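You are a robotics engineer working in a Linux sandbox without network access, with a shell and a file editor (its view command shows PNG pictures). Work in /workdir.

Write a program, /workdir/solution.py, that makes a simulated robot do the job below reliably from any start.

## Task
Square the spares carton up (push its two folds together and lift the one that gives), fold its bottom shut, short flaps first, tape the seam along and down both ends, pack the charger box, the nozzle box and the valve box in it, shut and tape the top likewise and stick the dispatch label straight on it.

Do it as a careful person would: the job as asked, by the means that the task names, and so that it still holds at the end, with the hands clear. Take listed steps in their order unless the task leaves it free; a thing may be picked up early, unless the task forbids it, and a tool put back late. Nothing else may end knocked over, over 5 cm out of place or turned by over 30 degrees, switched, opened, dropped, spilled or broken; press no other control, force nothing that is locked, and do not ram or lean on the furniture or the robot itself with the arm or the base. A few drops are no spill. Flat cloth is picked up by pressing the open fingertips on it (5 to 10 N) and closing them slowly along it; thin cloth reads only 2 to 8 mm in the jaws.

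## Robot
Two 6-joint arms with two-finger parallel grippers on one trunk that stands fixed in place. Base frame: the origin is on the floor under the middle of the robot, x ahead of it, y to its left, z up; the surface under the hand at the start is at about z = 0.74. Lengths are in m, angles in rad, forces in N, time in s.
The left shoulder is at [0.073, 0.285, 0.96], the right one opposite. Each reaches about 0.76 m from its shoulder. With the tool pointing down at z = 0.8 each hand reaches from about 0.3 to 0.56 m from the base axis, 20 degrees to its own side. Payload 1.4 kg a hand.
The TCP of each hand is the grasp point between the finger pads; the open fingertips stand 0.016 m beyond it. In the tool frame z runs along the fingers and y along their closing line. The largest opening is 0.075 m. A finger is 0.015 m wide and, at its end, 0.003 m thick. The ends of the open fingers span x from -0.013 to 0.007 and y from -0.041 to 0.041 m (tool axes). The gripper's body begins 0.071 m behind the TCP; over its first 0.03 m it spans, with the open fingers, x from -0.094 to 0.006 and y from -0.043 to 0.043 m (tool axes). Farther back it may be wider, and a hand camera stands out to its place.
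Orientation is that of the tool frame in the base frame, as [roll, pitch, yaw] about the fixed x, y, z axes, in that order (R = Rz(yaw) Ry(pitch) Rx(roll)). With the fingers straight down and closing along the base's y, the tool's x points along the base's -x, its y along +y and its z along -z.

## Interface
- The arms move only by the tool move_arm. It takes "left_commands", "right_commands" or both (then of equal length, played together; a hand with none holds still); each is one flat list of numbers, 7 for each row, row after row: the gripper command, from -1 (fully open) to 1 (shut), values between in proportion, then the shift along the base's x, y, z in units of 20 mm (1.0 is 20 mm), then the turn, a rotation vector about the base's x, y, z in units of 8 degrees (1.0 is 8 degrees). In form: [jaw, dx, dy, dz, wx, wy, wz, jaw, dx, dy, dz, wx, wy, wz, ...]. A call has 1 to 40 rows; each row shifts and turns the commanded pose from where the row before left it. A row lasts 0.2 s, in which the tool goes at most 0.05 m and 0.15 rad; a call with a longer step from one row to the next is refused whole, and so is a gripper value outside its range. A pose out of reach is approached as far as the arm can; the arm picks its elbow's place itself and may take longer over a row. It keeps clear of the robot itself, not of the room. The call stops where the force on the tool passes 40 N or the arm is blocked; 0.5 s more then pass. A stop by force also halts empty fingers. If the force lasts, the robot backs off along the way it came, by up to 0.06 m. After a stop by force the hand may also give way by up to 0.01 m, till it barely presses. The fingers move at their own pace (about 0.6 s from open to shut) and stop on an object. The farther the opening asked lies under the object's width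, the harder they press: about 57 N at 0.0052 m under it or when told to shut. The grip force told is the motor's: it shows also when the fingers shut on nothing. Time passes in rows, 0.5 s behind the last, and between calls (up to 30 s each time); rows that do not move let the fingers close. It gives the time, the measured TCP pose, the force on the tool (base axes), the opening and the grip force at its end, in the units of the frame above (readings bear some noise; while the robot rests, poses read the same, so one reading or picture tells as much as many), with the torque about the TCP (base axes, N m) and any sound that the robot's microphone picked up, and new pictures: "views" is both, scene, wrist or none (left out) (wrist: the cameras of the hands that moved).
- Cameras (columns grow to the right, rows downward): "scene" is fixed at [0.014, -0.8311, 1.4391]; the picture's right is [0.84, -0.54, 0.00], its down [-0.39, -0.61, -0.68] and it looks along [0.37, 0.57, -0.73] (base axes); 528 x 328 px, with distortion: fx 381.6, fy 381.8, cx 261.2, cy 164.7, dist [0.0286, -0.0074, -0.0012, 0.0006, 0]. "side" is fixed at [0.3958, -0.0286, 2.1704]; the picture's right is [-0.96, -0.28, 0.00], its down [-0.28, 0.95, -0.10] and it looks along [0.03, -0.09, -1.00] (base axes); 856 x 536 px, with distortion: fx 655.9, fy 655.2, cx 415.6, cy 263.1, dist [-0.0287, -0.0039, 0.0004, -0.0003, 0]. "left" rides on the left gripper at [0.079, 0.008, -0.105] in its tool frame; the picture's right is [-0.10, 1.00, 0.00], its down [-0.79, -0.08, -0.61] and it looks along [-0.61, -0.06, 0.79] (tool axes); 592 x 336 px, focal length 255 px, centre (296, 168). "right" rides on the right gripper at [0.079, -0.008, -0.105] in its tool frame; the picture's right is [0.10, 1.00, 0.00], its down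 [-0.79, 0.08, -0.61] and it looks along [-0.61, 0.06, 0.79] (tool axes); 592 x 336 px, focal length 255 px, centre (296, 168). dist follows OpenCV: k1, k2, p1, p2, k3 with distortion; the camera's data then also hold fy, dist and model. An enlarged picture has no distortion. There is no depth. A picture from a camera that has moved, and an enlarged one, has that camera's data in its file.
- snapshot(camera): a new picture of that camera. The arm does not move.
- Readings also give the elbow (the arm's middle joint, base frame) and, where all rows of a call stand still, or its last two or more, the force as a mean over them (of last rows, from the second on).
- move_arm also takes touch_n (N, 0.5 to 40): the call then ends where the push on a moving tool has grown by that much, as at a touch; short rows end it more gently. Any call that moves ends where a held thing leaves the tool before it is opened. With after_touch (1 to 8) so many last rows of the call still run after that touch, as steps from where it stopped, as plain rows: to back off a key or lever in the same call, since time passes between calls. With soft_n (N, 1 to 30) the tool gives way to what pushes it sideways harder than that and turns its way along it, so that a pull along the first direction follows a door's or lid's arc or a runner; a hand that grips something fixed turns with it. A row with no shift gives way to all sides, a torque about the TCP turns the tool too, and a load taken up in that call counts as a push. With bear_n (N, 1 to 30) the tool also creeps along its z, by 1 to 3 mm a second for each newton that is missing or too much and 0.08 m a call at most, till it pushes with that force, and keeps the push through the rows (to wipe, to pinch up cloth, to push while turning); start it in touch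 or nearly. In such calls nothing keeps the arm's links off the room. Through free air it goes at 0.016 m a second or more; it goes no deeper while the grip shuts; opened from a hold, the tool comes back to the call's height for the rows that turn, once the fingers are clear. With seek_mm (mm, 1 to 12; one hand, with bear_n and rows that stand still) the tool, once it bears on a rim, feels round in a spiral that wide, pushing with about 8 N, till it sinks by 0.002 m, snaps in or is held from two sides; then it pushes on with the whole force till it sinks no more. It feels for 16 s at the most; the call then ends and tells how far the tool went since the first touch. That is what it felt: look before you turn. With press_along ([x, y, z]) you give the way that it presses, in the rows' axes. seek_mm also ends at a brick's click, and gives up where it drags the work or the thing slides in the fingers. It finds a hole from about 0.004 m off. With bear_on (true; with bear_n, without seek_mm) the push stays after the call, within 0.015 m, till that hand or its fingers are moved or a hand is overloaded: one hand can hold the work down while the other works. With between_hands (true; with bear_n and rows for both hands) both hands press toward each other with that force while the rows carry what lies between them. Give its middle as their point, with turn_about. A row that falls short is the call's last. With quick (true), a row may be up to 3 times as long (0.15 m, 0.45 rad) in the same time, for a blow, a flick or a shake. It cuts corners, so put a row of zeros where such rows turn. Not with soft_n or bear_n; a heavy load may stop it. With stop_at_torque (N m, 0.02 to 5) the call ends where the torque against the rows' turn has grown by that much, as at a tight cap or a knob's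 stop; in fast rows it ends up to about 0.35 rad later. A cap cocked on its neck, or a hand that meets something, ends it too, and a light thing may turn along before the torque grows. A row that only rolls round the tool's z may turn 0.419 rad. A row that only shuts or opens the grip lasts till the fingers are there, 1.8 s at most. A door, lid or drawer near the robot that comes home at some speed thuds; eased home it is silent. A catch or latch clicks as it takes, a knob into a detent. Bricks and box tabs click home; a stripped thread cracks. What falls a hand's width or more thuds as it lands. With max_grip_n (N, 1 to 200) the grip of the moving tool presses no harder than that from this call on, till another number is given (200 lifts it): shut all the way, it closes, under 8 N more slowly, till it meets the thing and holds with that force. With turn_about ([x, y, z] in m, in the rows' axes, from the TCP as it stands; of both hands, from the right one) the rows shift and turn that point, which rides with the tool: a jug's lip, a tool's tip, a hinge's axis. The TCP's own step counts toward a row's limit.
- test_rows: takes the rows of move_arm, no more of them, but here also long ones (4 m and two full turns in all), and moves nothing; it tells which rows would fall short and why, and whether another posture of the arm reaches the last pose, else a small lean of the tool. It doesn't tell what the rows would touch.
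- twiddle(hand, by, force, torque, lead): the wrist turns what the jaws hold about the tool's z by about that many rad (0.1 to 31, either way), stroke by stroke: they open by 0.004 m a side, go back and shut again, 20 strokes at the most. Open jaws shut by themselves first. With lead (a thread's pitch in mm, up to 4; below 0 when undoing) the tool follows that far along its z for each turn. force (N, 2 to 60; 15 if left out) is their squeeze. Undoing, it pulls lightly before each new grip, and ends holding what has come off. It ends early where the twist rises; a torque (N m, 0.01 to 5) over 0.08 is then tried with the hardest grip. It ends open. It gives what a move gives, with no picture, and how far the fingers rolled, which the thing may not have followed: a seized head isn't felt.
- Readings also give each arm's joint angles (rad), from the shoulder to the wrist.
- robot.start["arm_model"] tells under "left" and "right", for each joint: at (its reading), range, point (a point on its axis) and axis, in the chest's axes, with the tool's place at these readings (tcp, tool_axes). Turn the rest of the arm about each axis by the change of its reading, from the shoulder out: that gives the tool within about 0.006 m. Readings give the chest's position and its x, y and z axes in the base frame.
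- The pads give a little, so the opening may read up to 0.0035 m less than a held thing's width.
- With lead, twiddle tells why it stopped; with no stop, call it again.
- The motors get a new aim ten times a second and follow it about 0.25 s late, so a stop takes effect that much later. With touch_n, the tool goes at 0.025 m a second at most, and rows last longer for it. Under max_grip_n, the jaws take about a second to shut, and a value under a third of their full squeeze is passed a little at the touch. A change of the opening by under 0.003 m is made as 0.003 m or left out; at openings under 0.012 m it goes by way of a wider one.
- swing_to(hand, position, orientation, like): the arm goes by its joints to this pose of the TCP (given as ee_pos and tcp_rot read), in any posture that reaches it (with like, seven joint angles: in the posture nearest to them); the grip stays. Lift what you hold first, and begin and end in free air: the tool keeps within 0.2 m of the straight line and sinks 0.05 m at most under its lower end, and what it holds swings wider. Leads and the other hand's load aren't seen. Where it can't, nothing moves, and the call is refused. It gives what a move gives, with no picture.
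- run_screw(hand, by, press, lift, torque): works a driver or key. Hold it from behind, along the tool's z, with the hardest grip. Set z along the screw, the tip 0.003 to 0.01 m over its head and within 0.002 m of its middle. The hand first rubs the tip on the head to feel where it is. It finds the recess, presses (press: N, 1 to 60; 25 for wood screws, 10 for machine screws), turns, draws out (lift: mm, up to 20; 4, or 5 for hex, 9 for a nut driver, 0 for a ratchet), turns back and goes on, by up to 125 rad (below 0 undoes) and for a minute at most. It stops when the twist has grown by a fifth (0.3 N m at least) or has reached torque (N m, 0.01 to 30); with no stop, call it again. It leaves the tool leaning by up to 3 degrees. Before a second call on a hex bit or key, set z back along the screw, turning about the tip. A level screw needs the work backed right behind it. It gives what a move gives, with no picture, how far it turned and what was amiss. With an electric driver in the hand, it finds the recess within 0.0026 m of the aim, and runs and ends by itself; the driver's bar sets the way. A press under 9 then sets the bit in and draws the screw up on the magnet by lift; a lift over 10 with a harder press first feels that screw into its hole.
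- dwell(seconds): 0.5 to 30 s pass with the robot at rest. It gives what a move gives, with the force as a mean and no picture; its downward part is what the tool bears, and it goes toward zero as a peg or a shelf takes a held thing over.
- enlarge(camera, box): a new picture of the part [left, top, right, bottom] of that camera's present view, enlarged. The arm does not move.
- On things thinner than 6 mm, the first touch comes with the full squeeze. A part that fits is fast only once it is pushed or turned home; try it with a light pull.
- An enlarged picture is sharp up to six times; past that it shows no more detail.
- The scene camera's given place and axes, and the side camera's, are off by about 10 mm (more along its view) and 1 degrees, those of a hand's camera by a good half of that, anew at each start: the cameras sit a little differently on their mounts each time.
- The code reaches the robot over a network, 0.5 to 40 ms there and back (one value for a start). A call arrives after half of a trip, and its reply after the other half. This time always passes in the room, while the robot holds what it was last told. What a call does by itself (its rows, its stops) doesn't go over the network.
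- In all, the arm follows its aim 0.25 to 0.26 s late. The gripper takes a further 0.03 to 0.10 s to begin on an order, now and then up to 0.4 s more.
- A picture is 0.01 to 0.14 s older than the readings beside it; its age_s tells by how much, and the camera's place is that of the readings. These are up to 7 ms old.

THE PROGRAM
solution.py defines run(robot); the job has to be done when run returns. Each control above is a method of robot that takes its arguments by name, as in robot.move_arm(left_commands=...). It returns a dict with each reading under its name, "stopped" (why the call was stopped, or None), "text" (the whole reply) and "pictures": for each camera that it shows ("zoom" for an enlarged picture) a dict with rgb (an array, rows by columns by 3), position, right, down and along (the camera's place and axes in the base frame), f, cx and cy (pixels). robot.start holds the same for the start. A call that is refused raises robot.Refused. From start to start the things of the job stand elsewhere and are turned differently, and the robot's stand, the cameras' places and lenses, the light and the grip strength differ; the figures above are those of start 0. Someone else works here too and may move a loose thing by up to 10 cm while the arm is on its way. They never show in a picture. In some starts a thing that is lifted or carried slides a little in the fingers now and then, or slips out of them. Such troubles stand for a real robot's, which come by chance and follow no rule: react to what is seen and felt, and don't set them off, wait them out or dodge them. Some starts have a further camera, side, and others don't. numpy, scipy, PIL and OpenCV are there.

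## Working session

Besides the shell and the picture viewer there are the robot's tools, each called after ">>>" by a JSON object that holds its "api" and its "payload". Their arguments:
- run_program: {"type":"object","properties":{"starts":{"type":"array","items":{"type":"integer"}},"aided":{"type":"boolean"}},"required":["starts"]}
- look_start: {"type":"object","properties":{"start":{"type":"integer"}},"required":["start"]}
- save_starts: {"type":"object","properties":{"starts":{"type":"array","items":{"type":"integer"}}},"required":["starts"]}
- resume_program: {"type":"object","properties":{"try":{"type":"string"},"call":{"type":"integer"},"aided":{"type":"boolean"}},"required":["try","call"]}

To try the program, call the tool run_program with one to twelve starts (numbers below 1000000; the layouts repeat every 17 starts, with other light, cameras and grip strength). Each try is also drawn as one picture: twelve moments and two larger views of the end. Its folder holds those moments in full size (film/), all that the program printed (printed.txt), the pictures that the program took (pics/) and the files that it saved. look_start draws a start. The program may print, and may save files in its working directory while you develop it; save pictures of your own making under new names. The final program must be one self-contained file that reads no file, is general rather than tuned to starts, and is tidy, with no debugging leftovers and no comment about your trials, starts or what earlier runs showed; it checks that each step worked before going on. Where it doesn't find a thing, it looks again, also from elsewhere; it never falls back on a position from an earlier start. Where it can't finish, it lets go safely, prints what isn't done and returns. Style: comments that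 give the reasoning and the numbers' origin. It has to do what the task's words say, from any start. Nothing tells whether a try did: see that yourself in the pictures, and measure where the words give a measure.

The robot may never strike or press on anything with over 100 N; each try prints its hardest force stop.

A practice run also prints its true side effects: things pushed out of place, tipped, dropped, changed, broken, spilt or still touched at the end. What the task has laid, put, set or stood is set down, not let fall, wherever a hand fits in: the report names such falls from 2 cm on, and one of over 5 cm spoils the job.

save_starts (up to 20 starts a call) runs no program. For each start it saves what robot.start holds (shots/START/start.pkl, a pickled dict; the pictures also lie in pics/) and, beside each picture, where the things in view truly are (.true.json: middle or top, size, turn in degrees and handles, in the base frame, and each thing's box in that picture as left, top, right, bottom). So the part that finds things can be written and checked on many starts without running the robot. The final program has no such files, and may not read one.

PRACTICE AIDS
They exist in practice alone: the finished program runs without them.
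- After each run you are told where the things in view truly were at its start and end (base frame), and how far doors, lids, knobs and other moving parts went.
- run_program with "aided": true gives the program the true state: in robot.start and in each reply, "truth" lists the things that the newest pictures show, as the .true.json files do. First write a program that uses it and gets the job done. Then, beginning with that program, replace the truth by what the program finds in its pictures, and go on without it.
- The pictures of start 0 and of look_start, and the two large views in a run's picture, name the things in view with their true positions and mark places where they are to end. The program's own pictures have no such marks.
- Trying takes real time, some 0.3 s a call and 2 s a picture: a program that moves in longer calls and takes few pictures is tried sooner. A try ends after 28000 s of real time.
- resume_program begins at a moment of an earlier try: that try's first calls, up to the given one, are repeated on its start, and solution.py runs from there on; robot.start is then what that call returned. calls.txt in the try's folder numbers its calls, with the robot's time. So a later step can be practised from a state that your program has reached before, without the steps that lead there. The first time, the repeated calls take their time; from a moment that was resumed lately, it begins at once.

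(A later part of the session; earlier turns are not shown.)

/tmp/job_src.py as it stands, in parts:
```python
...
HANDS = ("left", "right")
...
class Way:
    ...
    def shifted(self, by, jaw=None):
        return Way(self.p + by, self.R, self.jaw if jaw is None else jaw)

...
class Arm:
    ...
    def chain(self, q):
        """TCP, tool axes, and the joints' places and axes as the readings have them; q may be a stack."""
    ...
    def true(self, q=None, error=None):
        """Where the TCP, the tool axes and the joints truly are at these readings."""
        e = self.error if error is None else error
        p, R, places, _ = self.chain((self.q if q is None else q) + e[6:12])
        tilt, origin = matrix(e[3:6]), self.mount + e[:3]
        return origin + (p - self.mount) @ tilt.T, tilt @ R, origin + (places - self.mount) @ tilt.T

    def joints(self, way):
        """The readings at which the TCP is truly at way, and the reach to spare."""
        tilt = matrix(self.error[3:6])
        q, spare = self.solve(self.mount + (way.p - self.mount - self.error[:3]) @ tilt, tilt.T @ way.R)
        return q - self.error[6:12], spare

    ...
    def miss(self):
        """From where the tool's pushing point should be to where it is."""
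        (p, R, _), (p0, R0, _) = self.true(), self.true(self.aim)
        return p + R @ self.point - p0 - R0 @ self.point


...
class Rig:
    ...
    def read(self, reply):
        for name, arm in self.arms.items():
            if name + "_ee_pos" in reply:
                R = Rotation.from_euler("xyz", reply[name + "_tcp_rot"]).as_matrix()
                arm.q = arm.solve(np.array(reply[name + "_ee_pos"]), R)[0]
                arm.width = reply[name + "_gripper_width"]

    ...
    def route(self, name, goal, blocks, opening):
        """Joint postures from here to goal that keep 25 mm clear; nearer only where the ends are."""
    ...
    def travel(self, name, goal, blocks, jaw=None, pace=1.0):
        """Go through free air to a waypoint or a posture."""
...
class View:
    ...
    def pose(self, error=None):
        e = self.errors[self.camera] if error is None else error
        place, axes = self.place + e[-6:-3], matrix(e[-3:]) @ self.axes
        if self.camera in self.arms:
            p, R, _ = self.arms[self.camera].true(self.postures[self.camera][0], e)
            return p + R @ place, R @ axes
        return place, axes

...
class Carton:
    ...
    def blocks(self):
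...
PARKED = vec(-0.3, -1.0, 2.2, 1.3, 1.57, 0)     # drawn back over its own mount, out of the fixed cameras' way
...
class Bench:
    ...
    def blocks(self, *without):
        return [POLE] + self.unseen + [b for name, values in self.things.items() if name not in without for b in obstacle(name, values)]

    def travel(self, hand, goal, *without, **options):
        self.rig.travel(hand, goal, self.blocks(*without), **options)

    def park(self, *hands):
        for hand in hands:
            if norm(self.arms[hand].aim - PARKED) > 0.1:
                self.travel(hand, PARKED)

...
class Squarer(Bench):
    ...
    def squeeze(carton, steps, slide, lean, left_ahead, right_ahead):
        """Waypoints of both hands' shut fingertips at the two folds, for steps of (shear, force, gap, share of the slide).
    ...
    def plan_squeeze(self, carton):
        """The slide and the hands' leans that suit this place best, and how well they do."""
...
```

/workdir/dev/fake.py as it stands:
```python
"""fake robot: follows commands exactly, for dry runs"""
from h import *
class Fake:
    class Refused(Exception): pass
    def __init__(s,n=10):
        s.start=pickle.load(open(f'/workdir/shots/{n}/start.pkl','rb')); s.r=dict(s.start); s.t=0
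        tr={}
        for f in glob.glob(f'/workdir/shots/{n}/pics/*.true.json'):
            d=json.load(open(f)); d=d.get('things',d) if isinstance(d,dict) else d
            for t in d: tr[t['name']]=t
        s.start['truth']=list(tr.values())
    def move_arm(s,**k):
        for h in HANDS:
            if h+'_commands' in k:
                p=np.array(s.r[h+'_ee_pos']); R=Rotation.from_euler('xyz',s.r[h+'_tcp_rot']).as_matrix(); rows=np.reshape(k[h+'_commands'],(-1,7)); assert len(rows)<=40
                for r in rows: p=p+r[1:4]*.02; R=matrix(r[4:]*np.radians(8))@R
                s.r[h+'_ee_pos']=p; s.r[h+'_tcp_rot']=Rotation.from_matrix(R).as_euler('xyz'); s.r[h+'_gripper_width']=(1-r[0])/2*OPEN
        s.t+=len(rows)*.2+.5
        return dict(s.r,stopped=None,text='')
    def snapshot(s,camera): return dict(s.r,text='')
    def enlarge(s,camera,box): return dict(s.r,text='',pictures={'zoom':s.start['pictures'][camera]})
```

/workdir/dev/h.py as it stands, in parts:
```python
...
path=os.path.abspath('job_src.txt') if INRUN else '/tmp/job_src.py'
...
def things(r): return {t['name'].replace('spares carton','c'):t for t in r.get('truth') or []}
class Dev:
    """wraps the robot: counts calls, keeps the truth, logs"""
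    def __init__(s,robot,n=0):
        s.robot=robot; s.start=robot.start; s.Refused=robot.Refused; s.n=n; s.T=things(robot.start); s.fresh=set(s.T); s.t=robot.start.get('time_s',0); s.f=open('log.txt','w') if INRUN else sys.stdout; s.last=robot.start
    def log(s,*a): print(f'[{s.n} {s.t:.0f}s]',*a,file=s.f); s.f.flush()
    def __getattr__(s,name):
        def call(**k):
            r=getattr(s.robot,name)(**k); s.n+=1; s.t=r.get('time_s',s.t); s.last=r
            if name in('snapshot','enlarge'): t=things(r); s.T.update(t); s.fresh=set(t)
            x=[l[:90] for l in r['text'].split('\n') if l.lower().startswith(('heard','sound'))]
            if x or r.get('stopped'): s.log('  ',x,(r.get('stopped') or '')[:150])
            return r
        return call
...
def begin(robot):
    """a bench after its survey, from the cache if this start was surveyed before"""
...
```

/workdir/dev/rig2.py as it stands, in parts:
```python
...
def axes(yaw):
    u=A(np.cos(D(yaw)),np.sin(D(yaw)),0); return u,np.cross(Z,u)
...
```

```bash
cd /workdir; dev/L 044 30 200; head -40 runs/044_start0/calls.txt | cut -c1-200
```

```text
== 044_start0
[1 0s] plan [ 0.04 15.   40.   10.  ] 0.675 | sh 2.0 wall(0.322,-0.272,0.742) yaw -80 tilt 0 |
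[9 16s] (0, 5, 0, 0) 0.464 | sh 2.0 wall(0.322,-0.272,0.742) yaw -80 tilt 0 | l miss[22 19 79] felt[  7 -17 -23] r miss[  3 -24  19] felt[ 3  5 -8]
[11 17s] (10, 10, 0, 0) 0.453 | sh 2.0 wall(0.322,-0.272,0.742) yaw -80 tilt 0 | l miss[22 19 79] felt[  8 -22 -25] r miss[ -2 -16   5] felt[ 2 10 -4]
[13 18s] (10, 10, 0, 0) 0.422 | sh 2.0 wall(0.322,-0.272,0.742) yaw -80 tilt 0 | l miss[22 19 79] felt[  8 -22 -25] r miss[-18  13   9] felt[ 3  7 -9]
[15 21s] (35, 8, 0, 0) 0.399 | sh 2.0 wall(0.322,-0.272,0.742) yaw -80 tilt 0 | l miss[23 20 79] felt[  8 -20 -24] r miss[-11   7  -1] felt[ 4  5 -5]
[17 23s] (65, 3, 0, 0) 0.384 | sh 2.0 wall(0.322,-0.272,0.742) yaw -80 tilt 0 | l miss[39 36 91] felt[  7 -18 -19] r miss[  5 -33   2] felt[ 5  7 -8]
[19 24s] (65, 3, 0, 1) 0.425 | sh 2.0 wall(0.322,-0.272,0.742) yaw -80 tilt 0 | l miss[26 69 59] felt[ 14 -28 -26] r miss[  9 -35   5] felt[ 4  6 -8]
[21 27s] (102, 1.5, 0, 1) 0.332 | sh 2.0 wall(0.322,-0.272,0.742) yaw -80 tilt 0 | l miss[32 64 71] felt[ 15 -28 -28] r miss[ 10 -43   1] felt[  7  10 -12]
[23 29s] left off | sh 2.0 wall(0.322,-0.272,0.742) yaw -80 tilt 0 | r miss[ 11 -44   1] felt[  6   9 -12]
[26 39s] (142, 2, 0, 1) 0.848 | sh 2.0 wall(0.322,-0.272,0.742) yaw -80 tilt 0 | r miss[  2 -42   6] felt[ 11  17 -27]
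[28 43s] (75, 0, 0.03, 1) 1.023 | sh 2.0 wall(0.322,-0.272,0.742) yaw -80 tilt 0 |
[35 46s] refit carton x 0.347 y -0.340 yaw -81 shear 53 (0.39 127) | sh 2.0 wall(0.322,-0.272,0.742) yaw -80 tilt 0
[35 46s] DONE square
[35 46s] cpu 3
== 044_start10
[1 0s] plan [ 0.1 25.  25.  10. ] 1 | sh 2.0 wall(0.445,-0.135,0.742) yaw -90 tilt 0 |
[9 17s] (0, 5, 0, 0) 0.414 | sh 2.0 wall(0.445,-0.128,0.742) yaw -90 tilt 0 | l miss[ 1 -1  1] felt[ 0 -4 -4] r miss[ 0  6 -1] felt[0 4 0]
[11 19s] (10, 10, 0, 0) 0.408 | sh 2.0 wall(0.442,-0.128,0.745) yaw -91 tilt 1 | l miss[ 0 -3  1] felt[ 0 -9 -7] r miss[-12   8  -9] felt[1 9 3]
[13 21s] (10, 10, 0, 0) 0.407 | sh 6.6 wall(0.441,-0.128,0.742) yaw -92 tilt 0 | l miss[ 0 -3  1] felt[ 0 -9 -7] r miss[-14   9  -5] felt[1 9 1]
[15 24s] (35, 8, 0, 0) 0.405 | sh 6.6 wall(0.445,-0.126,0.761) yaw -90 tilt 9 | l miss[ 0 -3  1] felt[ 0 -8 -6] r miss[ -3 -10  -5] felt[ 0 10  2]
[17 27s] (65, 3, 0, 0) 0.397 | sh 28 wall(0.453,-0.123,0.764) yaw -86 tilt 10 | l miss[ 2  7 -9] felt[-2 -3  3] r miss[ 22 -45   7] felt[-1 11 -1]
[19 29s] (65, 3, 0, 1) 0.349 | sh 63 wall(0.442,-0.225,0.743) yaw -90 tilt 1 | l miss[-1  7 -8] felt[ 0 -4  1] r miss[-3  3  3] felt[ 1  3 -2]
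[21 32s] (102, 1.5, 0, 1) 0.264 | sh 100 wall(0.442,-0.225,0.744) yaw -89 tilt 1 | l miss[ -1   1 -10] felt[-1  1  3] r miss[-3 -4 -7] felt[ 0  2 -1]
[23 34s] left off | sh 78 wall(0.429,-0.172,0.743) yaw -85 tilt 0 | r miss[-4  0 -9] felt[-1  1  1]
[26 43s] (142, 2, 0, 1) 0.653 | sh 87 t 2.4,-0,0,0 wall(0.426,-0.110,0.742) yaw -90 tilt 0 | r miss[-7  1 -1] felt[ 2  3 -4]
[28 46s] (75, 0, 0.03, 1) 0.819 | sh 30 t 1.3,-0,0,0 wall(0.425,-0.109,0.742) yaw -91 tilt 0 |
[35 55s] refit carton x 0.415 y -0.170 yaw -90 shear 40 (0.36 161) | sh 30 t 1.3,-0,0,0 wall(0.425,-0.109,0.742) yaw -91 tilt 0
[35 55s] DONE square
[35 55s] cpu 3
== 044_start13
[1 0s] plan [ 0.02 35.   10.   10.  ] 0.94 | sh 2.0 wall(0.416,-0.183,0.742) yaw -78 tilt 0 |
[9 17s] (0, 5, 0, 0) 0.415 | sh 2.0 wall(0.416,-0.179,0.742) yaw -78 tilt 0 | l miss[ 2 -1  1] felt[ 1 -4 -4] r miss[-3  4 -4] felt[-1  5  1]
[11 18s] (10, 10, 0, 0) 0.41 | sh 2.0 wall(0.414,-0.179,0.745) yaw -80 tilt 1 | l miss[ 2 -2  2] felt[ 2 -9 -7] r miss[-12   4 -12] felt[-1 10  4]
[13 21s] (10, 10, 0, 0) 0.408 | sh 8.7 wall(0.414,-0.179,0.742) yaw -80 tilt 0 | l miss[ 3 -2  2] felt[ 2 -9 -8] r miss[-14   5  -2] felt[ 0  9 -1]
[15 24s] (35, 8, 0, 0) 0.403 | sh 20 wall(0.416,-0.178,0.750) yaw -79 tilt 4 | l miss[ 3 -2  2] felt[ 1 -8 -7] r miss[-3 -9 -7] felt[-1  9  3]
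[17 26s] (65, 3, 0, 0) 0.343 | sh 64 wall(0.417,-0.179,0.742) yaw -79 tilt 0 | l miss[ 2  4 -9] felt[-1 -2  3] r miss[-1  2 -7] felt[-1  2  3]
[19 27s] (65, 3, 0, 1) 0.337 | sh 68 wall(0.418,-0.201,0.747) yaw -79 tilt 1 | l miss[ 0  1 -2] felt[ 0 -2  2] r miss[-5  6 -2] felt[0 2 0]
[21 30s] (102, 1.5, 0, 1) 0.266 | sh 96 wall(0.417,-0.189,0.750) yaw -79 tilt 3 | l miss[  1   6 -10] felt[-1 -1  2] r miss[ -2  -3 -10] felt[0 2 1]
[23 32s] left off | sh 60 t 0,-0,1,0 wall(0.373,-0.096,0.743) yaw -79 tilt 0 | r miss[ -3  -1 -10] felt[-1  1  2]
[26 41s] (142, 2, 0, 1) 0.621 | sh 75 b -,0,1.1,0 t 0,-0,1,0 wall(0.364,-0.055,0.742) yaw -81 tilt 0 | r miss[-9  3 -4] felt[ 1  2 -2]
[28 45s] (75, 0, 0.03, 1) 0.798 | sh 27 b -,0,1.1,0 t -,-0,1,0 wall(0.366,-0.054,0.742) yaw -80 tilt 0 |
[35 53s] refit carton x 0.381 y -0.174 yaw -80 shear 45 (0.26 105) | sh 27 b 0,0,1.1,0 t 0,-0,1,0 wall(0.366,-0.054,0.742) yaw -80 tilt 0
[35 53s] DONE square
[35 53s] cpu 3
== 044_start9
[1 0s] plan [ 0.1 25.  25.  25. ] 0.876 | sh 2.0 wall(0.495,-0.235,0.742) yaw -90 tilt 0 |
[9 19s] (0, 5, 0, 0) 0.424 | sh 2.0 wall(0.495,-0.235,0.742) yaw -90 tilt 0 | l miss[-1 -1 -1] felt[ 0 -4 -4] r miss[ 5 -4  2] felt[-1  6  1]
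[11 20s] (10, 10, 0, 0) 0.407 | sh 2.0 wall(0.492,-0.225,0.742) yaw -92 tilt 0 | l miss[-2 -3 -1] felt[ 0 -9 -7] r miss[ -8   9 -15] felt[-1  9  5]
[13 23s] (10, 10, 0, 0) 0.406 | sh 3.2 wall(0.492,-0.225,0.742) yaw -92 tilt 0 | l miss[-2 -3 -1] felt[ 0 -9 -7] r miss[-10   9 -13] felt[0 9 3]
[15 26s] (35, 8, 0, 0) 0.406 | sh 3.2 wall(0.495,-0.223,0.763) yaw -90 tilt 10 | l miss[-2 -2 -1] felt[ 0 -7 -6] r miss[  2 -10  -6] felt[-2  9  4]
[17 28s] (65, 3, 0, 0) 0.407 | sh 3.2 wall(0.500,-0.207,0.784) yaw -88 tilt 21 | l miss[ -1  15 -11] felt[ 0 -4  1] r miss[ 20 -46  13] felt[-3  9  1]
[19 31s] (65, 3, 0, 1) 0.407 | sh 3.2 wall(0.509,-0.274,0.782) yaw -93 tilt 19 | l miss[ 17  46 -12] felt[  2 -12  -4] r miss[  7 -17   8] felt[-1  5  0]
[20 34s]    [] stopped in row 10 (right hand): the arm was blocked (hand on something outside); the commanded pose is now the measured one
[20 34s] TROUBLE a move was stopped: stopped in row 10 (right hand): the arm was blocked (hand on something outside); the commanded pose is now the measured one ['square:1263', 'go:1245', 'move:359', 
[20 34s] cpu 1
1 0.7 s snapshot
2 3.8 s move_arm
3 6.2 s move_arm
4 10.1 s move_arm
5 13.7 s move_arm
6 14.5 s move_arm
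7 15.2 s move_arm
8 15.9 s move_arm
9 16.0 s snapshot
10 16.8 s move_arm
11 16.8 s snapshot
12 17.6 s move_arm
13 17.6 s snapshot
14 20.6 s move_arm
15 20.6 s snapshot
16 23.0 s move_arm
17 23.0 s snapshot
18 24.4 s move_arm
19 24.4 s snapshot
20 27.0 s move_arm
21 27.0 s snapshot
22 29.4 s move_arm
23 29.4 s snapshot
24 33.8 s move_arm
25 38.7 s move_arm
26 38.8 s snapshot
27 42.7 s move_arm
28 42.8 s snapshot
29 43.9 s move_arm
30 45.4 s move_arm
31 45.4 s snapshot
32 46.5 s move_arm
33 46.5 s snapshot
34 46.5 s enlarge
35 46.6 s enlarge
```

```bash
cd /workdir; ls runs/044_start0 runs/044_start0/pics | head -50; cat runs/044_start0/printed.txt | head -20
```

```text
runs/044_start0:
calls.txt
film
film.png
fit_35.pkl
job_src.txt
log.txt
pics
printed.txt
solution.py
state_35.pkl

runs/044_start0/pics:
000_left.json
000_left.png
000_right.json
000_right.png
000_scene.json
000_scene.png
000_side.json
000_side.png
001_side.json
001_side.png
011_side.json
011_side.png
013_side.json
013_side.png
015_side.json
015_side.png
018_side.json
018_side.png
020_side.json
020_side.png
022_side.json
022_side.png
025_side.json
025_side.png
027_side.json
027_side.png
031_side.json
031_side.png
034_side.json
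034_side.png
037_left.json
037_left.png
039_right.json
039_right.png
040_zoom.json
040_zoom.png
041_zoom.json
```

```bash
cd /workdir; python3 - <<'E'
import re
s=open('dev/h.py').read()
s=s.replace("""            if x or r.get('stopped'): s.log(""","""            if VERBOSE[0] and name=='move_arm': s.log(r['text'][:VERBOSE[0]].replace('\\n',' / '))
            if x or r.get('stopped'): s.log(""")
s=s.replace("class Dev:","VERBOSE=[0]\nclass Dev:")
open('dev/h.py','w').write(s)
E
cat > solution.py <<'E'
import sys; sys.path.insert(0,'/workdir/dev')
from h import *
def run(robot):
    b,d=begin(robot)
    VERBOSE[0]=260
    carton=b.carton
    ease, plan = b.plan_squeeze(carton)
    def st(t): d.log(t,*['%s q%s aim%s miss%s'%(h[0],a.q,a.aim-a.q,np.round(a.miss()*1e3)) for h,a in b.arms.items()])
    st('start')
    b.park('left'); st('park l'); b.park('right'); st('park r')
    starts = {hand: way for hand, (way,) in zip(HANDS, b.squeeze(carton, [(0, 0, 0.024, 0)], *plan))}
    for hand, way in starts.items():
        b.travel(hand, way.shifted(Z * 0.05)); st(hand)
E
```

```text
(no output)
```

>>> {"api": "run_program", "payload": {"starts": [0], "aided": true}}

```text
start 0: the program ran to its end; ended at 13 s after 4 calls; force stops 0; side effects: none; picture: runs/045_start0/film.png
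truly, at the start (base frame, m): spares carton middle [0.322, -0.272, 0.742], turned -80.0 degrees; charger box middle [0.295, -0.054, 0.76], turned 86.0 degrees; spares carton inside top [0.278, -0.28, 0.828], turned -80.0 degrees; nozzle box middle [0.295, 0.219, 0.756], turned 100.0 degrees; valve box middle [0.3, 0.092, 0.758], turned -172.0 degrees; dispatch label middle [0.508, 0.052, 0.815], turned -117.0 degrees; spares carton left wall middle [0.316, -0.238, 0.749], turned to 2.0 degrees (shut 90.0, open 0.0); spares carton left bottom flap middle [0.227, -0.253, 0.749], turned to 0.0 degrees (shut 90.0, open 0.0); spares carton front bottom flap middle [0.23, -0.289, 0.742], turned to 0.0 degrees (shut 90.0, open 0.0); spares carton left top flap middle [0.405, -0.222, 0.749], turned to 0.0 degrees (shut 90.0, open 0.0); spares carton front top flap middle [0.415, -0.256, 0.742], turned to 0.0 degrees (shut 90.0, open 0.0); spares carton back wall middle [0.351, -0.44, 0.752], turned to 178.0 degrees (shut 90.0, open 0.0); spares carton back bottom flap middle [0.259, -0.456, 0.752], turned to 0.0 degrees (shut 90.0, open 0.0); spares carton back top flap middle [0.444, -0.424, 0.752], turned to 0.0 degrees (shut 90.0, open 0.0); spares carton right wall middle [0.357, -0.475, 0.745], turned to 2.0 degrees (shut 90.0, open 0.0); spares carton right bottom flap middle [0.269, -0.49, 0.745], turned to -0.0 degrees (shut 90.0, open 0.0)
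truly, at the end (base frame, m): spares carton middle [0.322, -0.272, 0.742], turned -80.0 degrees; charger box middle [0.295, -0.054, 0.76], turned 86.0 degrees; spares carton inside top [0.278, -0.28, 0.828], turned -80.0 degrees; nozzle box middle [0.295, 0.219, 0.756], turned 100.0 degrees; valve box middle [0.3, 0.092, 0.758], turned -172.0 degrees; dispatch label middle [0.508, 0.052, 0.815], turned -117.0 degrees; spares carton right wall middle [0.357, -0.475, 0.745], turned to 2.0 degrees (shut 90.0, open 0.0); spares carton left wall middle [0.316, -0.238, 0.749], turned to 2.0 degrees (shut 90.0, open 0.0); spares carton right bottom flap middle [0.269, -0.49, 0.745], turned to -0.0 degrees (shut 90.0, open 0.0); spares carton back wall middle [0.351, -0.44, 0.752], turned to 178.0 degrees (shut 90.0, open 0.0); spares carton left top flap middle [0.405, -0.222, 0.749], turned to 0.0 degrees (shut 90.0, open 0.0); spares carton left bottom flap middle [0.227, -0.253, 0.749], turned to 0.0 degrees (shut 90.0, open 0.0); red tape gun middle [0.475, -0.716, 0.769], turned 21.0 degrees; spares carton back bottom flap middle [0.259, -0.456, 0.752], turned to 0.0 degrees (shut 90.0, open 0.0); spares carton back top flap middle [0.444, -0.424, 0.752], turned to 0.0 degrees (shut 90.0, open 0.0); spares carton front top flap middle [0.415, -0.256, 0.742], turned to 0.0 degrees (shut 90.0, open 0.0)
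truly, parts that move: spares carton left wall turns from 90 (shut) to 0 (open) degrees: 2 at the start, 2 to 2 on the way, 2 at the end; spares carton left bottom flap turns from 90 (shut) to 0 (open) degrees: 0 at the start, 0 to 0 on the way, 0 at the end; spares carton front bottom flap turns from 90 (shut) to 0 (open) degrees: 0 at the start, 0 to 0 on the way, 0 at the end; spares carton left top flap turns from 90 (shut) to 0 (open) degrees: 0 at the start, 0 to 0 on the way, 0 at the end; spares carton front top flap turns from 90 (shut) to 0 (open) degrees: 0 at the start, 0 to 0 on the way, 0 at the end; spares carton back wall turns from 90 (shut) to 0 (open) degrees: 178 at the start, 178 to 178 on the way, 178 at the end; spares carton back bottom flap turns from 90 (shut) to 0 (open) degrees: 0 at the start, 0 to 0 on the way, 0 at the end; spares carton back top flap turns from 90 (shut) to 0 (open) degrees: 0 at the start, 0 to 0 on the way, 0 at the end
```

```bash
cd /workdir; dev/L . 30 330
```

```text
== 045_start0
[0 0s] start l q[0.849 0.451 1.236 1.448 1.578 0.834] aim[0. 0. 0. 0. 0. 0.] miss[0. 0. 0.] r q[ 0.077 -0.028  1.762  1.406  1.56   0.074] aim[0. 0. 0. 0. 0. 0.] miss[-0.  0.  0.]
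[1 3s] time_s: 3.4 / left_ee_pos: [0.1679, 0.3317, 1.0278] / left_tcp_rot: [-3.141, 0.649, -2.845] / left_ft_force: [0.7, -1.2, 2.2] / left_mean force: [-0.09, -1.03, 1.65] / left_wrist_torque: [0.0, 0.06, 0.01] / left_gripper_width: 0.075 / left_grip_force: 0.1 / left_joint angles:
[1 3s] park l l q[-0.273 -1.011  2.206  1.297  1.585  0.019] aim[-0.027  0.011 -0.006  0.003 -0.015 -0.019] miss[ 0. -2. -1.] r q[ 0.077 -0.028  1.762  1.406  1.56   0.075] aim[ 0.001  0.    -0.     0.    -0.    -0.001] miss[ 0. -0.  0.]
[2 6s] time_s: 5.7 / left_ee_pos: [0.1679, 0.3317, 1.0277] / left_tcp_rot: [-3.141, 0.649, -2.848] / left_ft_force: [1.3, -2.2, 3.4] / left_mean force: [0.54, -1.57, 2.33] / left_wrist_torque: [-0.01, 0.06, 0.06] / left_gripper_width: 0.075 / left_grip_force: 0.0 / left_joint angles
[2 6s] park r l q[-0.277 -1.011  2.207  1.297  1.58   0.013] aim[-0.023  0.011 -0.007  0.003 -0.01  -0.013] miss[ 0. -2. -1.] r q[-0.303 -1.014  2.206  1.298  1.597 -0.007] aim[ 0.003  0.014 -0.006  0.002 -0.027  0.007] miss[-3. -5. -0.]
[3 10s] time_s: 9.7 / left_ee_pos: [0.3202, -0.1137, 0.8251] / left_tcp_rot: [-2.887, 0.651, -2.841] / left_ft_force: [0.1, 1.9, 0.8] / left_wrist_torque: [0.1, 0.12, -0.09] / left_gripper_width: 0.0 / left_grip_force: 43.8 / left_joint angles: [1.124, 0.667, 0.0, 1.641, 0.424, 2.1
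[3 10s] left l q[1.124 0.668 1.638 0.426 2.145 1.215] aim[ 0.063  0.086 -0.024 -0.029  0.028  0.052] miss[22. 18. 29.] r q[-0.309 -1.012  2.206  1.298  1.591 -0.012] aim[ 0.009  0.012 -0.006  0.002 -0.021  0.012] miss[-2. -5. -1.]
[4 13s] time_s: 13.2 / left_ee_pos: [0.3206, -0.1142, 0.8249] / left_tcp_rot: [-2.883, 0.653, -2.838] / left_ft_force: [-1.4, 4.1, 2.8] / left_mean force: [-0.42, 4.01, 2.39] / left_wrist_torque: [-0.05, 0.31, -0.21] / left_gripper_width: 0.0 / left_grip_force: 43.8 / left_joint angl
[4 13s] right l q[1.124 0.668 1.639 0.421 2.147 1.215] aim[ 0.062  0.085 -0.025 -0.024  0.027  0.051] miss[22. 17. 29.] r q[-0.678  0.762  1.461  0.857  1.476 -0.852] aim[ 0.003 -0.002  0.002  0.008  0.005  0.005] miss[ 2. -2. -0.]
```

```bash
cd /workdir; dev/L . 30 1200 | grep '^\[3 10s\] time' | head -1; sed -i 's/VERBOSE\[0\]=260/VERBOSE[0]=3000/' solution.py; cat > /tmp/t.py <<'E'
import sys; sys.path.insert(0,'/workdir/dev')
from fake import *
f=Fake(0); b,d=begin(f)
carton=b.carton
ease, plan = b.plan_squeeze(carton)
b.park('left','right')
starts = {hand: way for hand, (way,) in zip(HANDS, b.squeeze(carton, [(0, 0, 0.024, 0)], *plan))}
a=b.arms['left']; goal=a.joints(starts['left'].shifted(Z*.05))[0]
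path=b.rig.route('left',goal,b.blocks(),0.075)
print(np.array(path))
print(a.true(goal)[2])
E
python3 /tmp/t.py
```

```text
[3 10s] time_s: 9.7 / left_ee_pos: [0.3202, -0.1137, 0.8251] / left_tcp_rot: [-2.887, 0.651, -2.841] / left_ft_force: [0.1, 1.9, 0.8] / left_wrist_torque: [0.1, 0.12, -0.09] / left_gripper_width: 0.0 / left_grip_force: 43.8 / left_joint angles: [1.124, 0.667, 0.0, 1.641, 0.424, 2.1
[[-0.3   -1.     2.2    1.3    1.57   0.   ]
 [ 1.186  0.754  1.614  0.397  2.174  1.267]]
[[ 0.059  0.301  0.963]
 [ 0.066  0.283  0.963]
 [ 0.134  0.114  1.154]
 [ 0.214 -0.084  1.02 ]
 [ 0.226 -0.112  0.952]
 [ 0.226 -0.112  0.952]]
```

```bash
cd /workdir; python3 - <<'E'
s=open('dev/h.py').read()
s=s.replace("""s.log(r['text'][:VERBOSE[0]].replace('\\n',' / '))""","""s.log([l for l in r['text'].split('\\n') if not l.startswith(('left_','right_','time_s','chest'))])""")
open('dev/h.py','w').write(s)
E
cat > solution.py <<'E'
import sys; sys.path.insert(0,'/workdir/dev')
from h import *
def run(robot):
    b,d=begin(robot)
    VERBOSE[0]=260
    carton=b.carton
    ease, plan = b.plan_squeeze(carton)
    def st(t): d.log(t,*['%s q%s aim%s miss%s'%(h[0],a.q,a.aim-a.q,np.round(a.miss()*1e3)) for h,a in b.arms.items() if h=='left'])
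    b.park('left'); b.park('right')
    starts = {hand: way for hand, (way,) in zip(HANDS, b.squeeze(carton, [(0, 0, 0.024, 0)], *plan))}
    a=b.arms['left']; goal=a.joints(starts['left'].shifted(Z*.05))[0]
    for f in np.linspace(0.1,1,10):
        q=PARKED+(goal-PARKED)*f
        b.travel('left',q,jaw=0); st(f)
    d.log(d.last['text'])
    d.log(robot.test_rows(left_commands=[1,0,-1,0,0,0,0]*3+[1,0,0,-1,0,0,0]*2)['text'])
    d.snapshot(camera='scene')
E
```

```text
(no output)
```

>>> {"api": "run_program", "payload": {"starts": [0], "aided": true}}

```text
start 0: the program ran to its end; ended at 21 s after 14 calls; force stops 0; side effects: none; picture: runs/046_start0/film.png
truly, at the start (base frame, m): spares carton middle [0.322, -0.272, 0.742], turned -80.0 degrees; charger box middle [0.295, -0.054, 0.76], turned 86.0 degrees; spares carton inside top [0.278, -0.28, 0.828], turned -80.0 degrees; nozzle box middle [0.295, 0.219, 0.756], turned 100.0 degrees; valve box middle [0.3, 0.092, 0.758], turned -172.0 degrees; dispatch label middle [0.508, 0.052, 0.815], turned -117.0 degrees; spares carton left wall middle [0.316, -0.238, 0.749], turned to 2.0 degrees (shut 90.0, open 0.0); spares carton left bottom flap middle [0.227, -0.253, 0.749], turned to 0.0 degrees (shut 90.0, open 0.0); spares carton front bottom flap middle [0.23, -0.289, 0.742], turned to 0.0 degrees (shut 90.0, open 0.0); spares carton left top flap middle [0.405, -0.222, 0.749], turned to 0.0 degrees (shut 90.0, open 0.0); spares carton front top flap middle [0.415, -0.256, 0.742], turned to 0.0 degrees (shut 90.0, open 0.0); spares carton back wall middle [0.351, -0.44, 0.752], turned to 178.0 degrees (shut 90.0, open 0.0); spares carton back bottom flap middle [0.259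, -0.456, 0.752], turned to 0.0 degrees (shut 90.0, open 0.0); spares carton back top flap middle [0.444, -0.424, 0.752], turned to 0.0 degrees (shut 90.0, open 0.0); spares carton right wall middle [0.357, -0.475, 0.745], turned to 2.0 degrees (shut 90.0, open 0.0); spares carton right bottom flap middle [0.269, -0.49, 0.745], turned to -0.0 degrees (shut 90.0, open 0.0)
truly, at the end (base frame, m): spares carton middle [0.322, -0.272, 0.742], turned -80.0 degrees; charger box middle [0.295, -0.054, 0.76], turned 86.0 degrees; spares carton inside top [0.278, -0.28, 0.828], turned -80.0 degrees; nozzle box middle [0.295, 0.219, 0.756], turned 100.0 degrees; valve box middle [0.3, 0.092, 0.758], turned -172.0 degrees; dispatch label middle [0.508, 0.052, 0.815], turned -117.0 degrees; spares carton left wall middle [0.316, -0.238, 0.749], turned to 2.0 degrees (shut 90.0, open 0.0); spares carton left top flap middle [0.405, -0.222, 0.749], turned to 0.0 degrees (shut 90.0, open 0.0); spares carton left bottom flap middle [0.227, -0.253, 0.749], turned to 0.0 degrees (shut 90.0, open 0.0); spares carton front top flap middle [0.415, -0.256, 0.742], turned to 0.0 degrees (shut 90.0, open 0.0); spares carton front bottom flap middle [0.23, -0.289, 0.742], turned to 0.0 degrees (shut 90.0, open 0.0); label feeder middle [0.532, 0.04, 0.777], turned -117.0 degrees; spares carton back bottom flap middle [0.259, -0.456, 0.752], turned to 0.0 degrees (shut 90.0, open 0.0); spares carton back wall middle [0.351, -0.44, 0.752], turned to 178.0 degrees (shut 90.0, open 0.0); spares carton back top flap middle [0.444, -0.424, 0.752], turned to 0.0 degrees (shut 90.0, open 0.0); spares carton right bottom flap middle [0.269, -0.49, 0.745], turned to -0.0 degrees (shut 90.0, open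 0.0)
truly, parts that move: spares carton left wall turns from 90 (shut) to 0 (open) degrees: 2 at the start, 2 to 2 on the way, 2 at the end; spares carton left bottom flap turns from 90 (shut) to 0 (open) degrees: 0 at the start, 0 to 0 on the way, 0 at the end; spares carton front bottom flap turns from 90 (shut) to 0 (open) degrees: 0 at the start, 0 to 0 on the way, 0 at the end; spares carton left top flap turns from 90 (shut) to 0 (open) degrees: 0 at the start, 0 to 0 on the way, 0 at the end; spares carton front top flap turns from 90 (shut) to 0 (open) degrees: 0 at the start, 0 to 0 on the way, 0 at the end; spares carton back wall turns from 90 (shut) to 0 (open) degrees: 178 at the start, 178 to 178 on the way, 178 at the end; spares carton back bottom flap turns from 90 (shut) to 0 (open) degrees: 0 at the start, 0 to 0 on the way, 0 at the end; spares carton back top flap turns from 90 (shut) to 0 (open) degrees: 0 at the start, 0 to 0 on the way, 0 at the end
```

```bash
cd /workdir; dev/L . 60 330 | grep -v '^right_'
```

```text
== 046_start0
[1 3s] ["left joints allow a turn about the tool's z of: [1.396, -1.396]"]
[2 6s] ["right joints allow a turn about the tool's z of: [1.396, -1.396]"]
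[3 7s] ["left joints allow a turn about the tool's z of: [2.793, -2.269]"]
[3 7s] 0.1 l q[-0.153 -0.815  2.151  1.205  1.631  0.131] aim[ 0.002 -0.01  -0.01   0.005 -0.001 -0.005] miss[ 1.  0. -4.]
[4 9s] ["left joints allow a turn about the tool's z of: [2.618, -1.92]"]
[4 9s] 0.2 l q[-0.005 -0.64   2.089  1.119  1.692  0.254] aim[ 0.002 -0.01  -0.006  0.    -0.001 -0.   ] miss[-0.  1. -4.]
[5 10s] ["left joints allow a turn about the tool's z of: [2.618, -1.745]"]
[5 10s] 0.30000000000000004 l q[ 0.146 -0.471  2.033  1.026  1.757  0.383] aim[ 0.    -0.003 -0.009  0.003 -0.006 -0.003] miss[-0.  1. -3.]
[6 12s] ["left joints allow a turn about the tool's z of: [2.793, -1.571]"]
[6 12s] 0.4 l q[ 0.295 -0.297  1.973  0.939  1.816  0.512] aim[-0.    -0.002 -0.007  0.    -0.004 -0.005] miss[-1.  1. -3.]
[7 14s] ["left joints allow a turn about the tool's z of: [2.793, -1.396]"]
[7 14s] 0.5 l q[ 0.446 -0.12   1.91   0.85   1.874  0.641] aim[-0.003 -0.003 -0.003 -0.002 -0.002 -0.008] miss[-1. -0. -2.]
[8 15s] ["left joints allow a turn about the tool's z of: [2.967, -1.222]"]
[8 15s] 0.6 l q[0.597 0.056 1.852 0.757 1.934 0.768] aim[-0.005 -0.004 -0.003  0.001 -0.002 -0.008] miss[-1. -1. -3.]
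[9 17s] ["left joints allow a turn about the tool's z of: [3.142, -1.047]"]
[9 17s] 0.7000000000000001 l q[0.746 0.234 1.793 0.666 1.994 0.891] aim[-0.006 -0.006 -0.003  0.001 -0.001 -0.005] miss[-2. -1. -3.]
[10 18s] ["left joints allow a turn about the tool's z of: [3.142, -0.873]"]
[10 18s] 0.8 l q[0.894 0.398 1.737 0.578 2.059 1.018] aim[-0.005  0.005 -0.006 -0.    -0.006 -0.005] miss[-2.  0.  0.]
[11 20s] ["left joints allow a turn about the tool's z of: [3.316, -0.873]"]
[11 20s] 0.9 l q[1.043 0.576 1.677 0.485 2.116 1.146] aim[-0.005  0.003 -0.004  0.002 -0.003 -0.006] miss[-2. -1.  0.]
[12 21s] ["left hand out of reach, approached as far as the arm can: row 2 (row 2: the arm would meet the robot's body; short by 0.007 m and 0.0 rad)", "left joints allow a turn about the tool's z of: [3.316, -0.698]"]
[12 21s] 1.0 l q[1.121 0.669 1.636 0.437 2.143 1.209] aim[ 0.065  0.085 -0.022 -0.04   0.03   0.058] miss[22. 20. 28.]
[12 21s] time_s: 21.0
left_ee_pos: [0.3201, -0.1111, 0.824]
left_tcp_rot: [-2.904, 0.649, -2.854]
left_ft_force: [-0.6, 6.8, 4.9]
left_wrist_torque: [-0.09, 0.76, -0.44]
left_gripper_width: 0.0
left_grip_force: 44.1
left_joint angles: [1.121, 0.668, 0.0, 1.637, 0.436, 2.143, 1.21]
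left_elbow: [0.1398, 0.1349, 1.167]
left hand out of reach, approached as far as the arm can: row 2 (row 2: the arm would meet the robot's body; short by 0.007 m and 0.0 rad)
left joints allow a turn about the tool's z of: [3.316, -0.698]
chest position: [-0.0001, -0.0001, 0.96]
chest axes: [[1.0, 0.0, 0.0], [0.0, 1.0, 0.0001], [0.0, -0.0001, 1.0]]
[12 21s] left hand would fall short: row 4, 5 (row 4: the arm would meet the robot's body; short by 0.004 m and 0.0 rad; no clear posture reaches the last pose from here; it does with the tool turned by [-0.175, 0.14, -0.157] rad about the base axes)
```

```bash
cd /workdir; ls runs/046_start0/pics runs/046_start0/film; python3 -c "
import cv2,numpy as np,glob
a=cv2.imread(sorted(glob.glob('runs/046_start0/pics/*_scene.png'))[-1]); print(a.shape)
f=sorted(glob.glob('runs/046_start0/film/*')); print(f)
b=cv2.imread(f[-1]); print(b.shape)
cv2.imwrite('pics/a.png',np.hstack([cv2.resize(a,(792,492)),cv2.resize(b,(int(492*b.shape[1]/b.shape[0]),492))]))"
```

```text
runs/046_start0/film:
00_0s.png
01_0s.png
02_6s.png
03_6s.png
04_12s.png
05_12s.png
06_18s.png
07_18s.png
08_21s.png
09_21s.png
10_21s.png
11_21s.png

runs/046_start0/pics:
000_left.json
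000_left.png
000_right.json
000_right.png
000_scene.json
000_scene.png
000_side.json
000_side.png
017_scene.json
017_scene.png
(328, 528, 3)
['runs/046_start0/film/00_0s.png', 'runs/046_start0/film/01_0s.png', 'runs/046_start0/film/02_6s.png', 'runs/046_start0/film/03_6s.png', 'runs/046_start0/film/04_12s.png', 'runs/046_start0/film/05_12s.png', 'runs/046_start0/film/06_18s.png', 'runs/046_start0/film/07_18s.png', 'runs/046_start0/film/08_21s.png', 'runs/046_start0/film/09_21s.png', 'runs/046_start0/film/10_21s.png', 'runs/046_start0/film/11_21s.png']
(400, 640, 3)
```

View /workdir/pics/a.png

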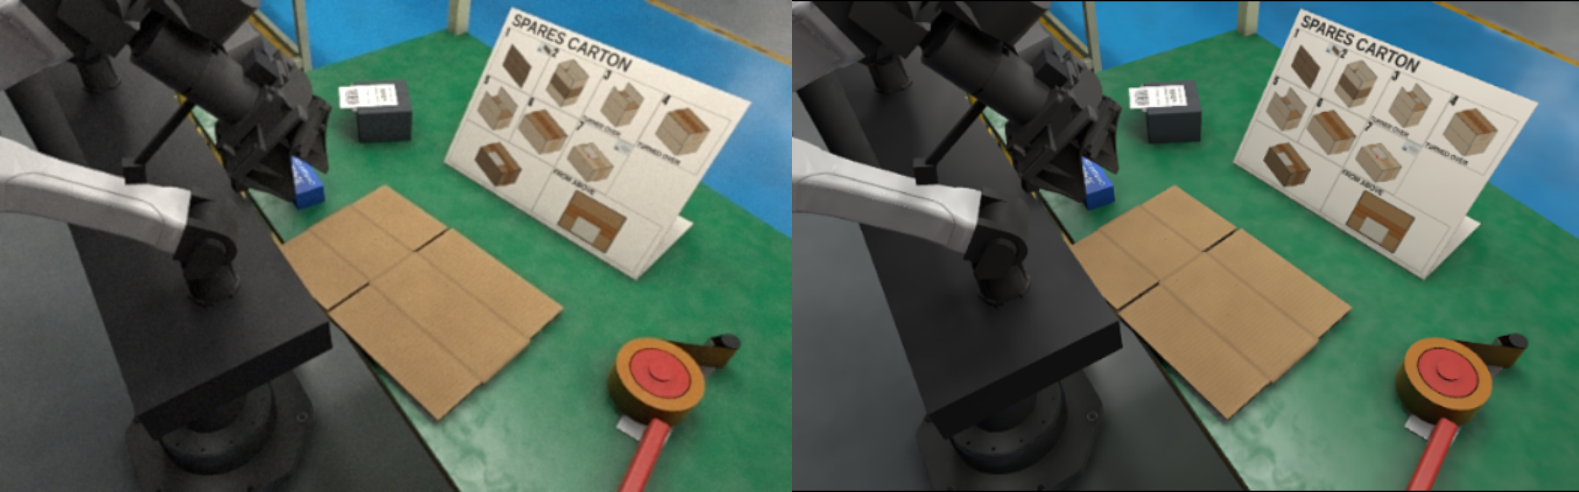

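```bash
cd /workdir; cat > /tmp/t.py <<'E'
import sys; sys.path.insert(0,'/workdir/dev')
from fake import *
f=Fake(0); b,d=begin(f)
v=b.first['scene']; place,axes=v.pose()
def hit(u,w,z):
    r=axes@vec((u-v.middle[0])/v.f,(w-v.middle[1])/v.f,1); return place+r*(z-place[2])/r[2]
for z in (0.88,0.893,0.905): print(z,hit(219,213,z),hit(91,275,z),hit(143,197,z),hit(120,65,z))
for z in (0.84,0.85,0.86,0.87): print(z,hit(221,231,z))
a=b.arms['left']; q=vec(1.121,0.668,1.637,0.436,2.143,1.21); p,R,_,_=a.chain(q); print('cam',p+R@vec(0.079,.008,-.105))
E
python3 /tmp/t.py; python3 -c "
import cv2
a=cv2.imread('/workdir/runs/046_start0/pics/000_side.png'); cv2.imwrite('/workdir/pics/a.png',a)"
```

```text
0.88 [ 0.171 -0.446  0.88 ] [-0.061 -0.444  0.88 ] [ 0.067 -0.336  0.88 ] [0.18  0.138 0.88 ]
0.893 [ 0.167 -0.455  0.893] [-0.06  -0.453  0.893] [ 0.066 -0.347  0.893] [0.176 0.115 0.893]
0.905 [ 0.164 -0.464  0.905] [-0.058 -0.462  0.905] [ 0.064 -0.358  0.905] [0.172 0.095 0.905]
0.84 [ 0.166 -0.458  0.84 ]
0.85 [ 0.163 -0.464  0.85 ]
0.86 [ 0.16 -0.47  0.86]
0.87 [ 0.158 -0.477  0.87 ]
cam [ 0.192 -0.115  0.856]
```

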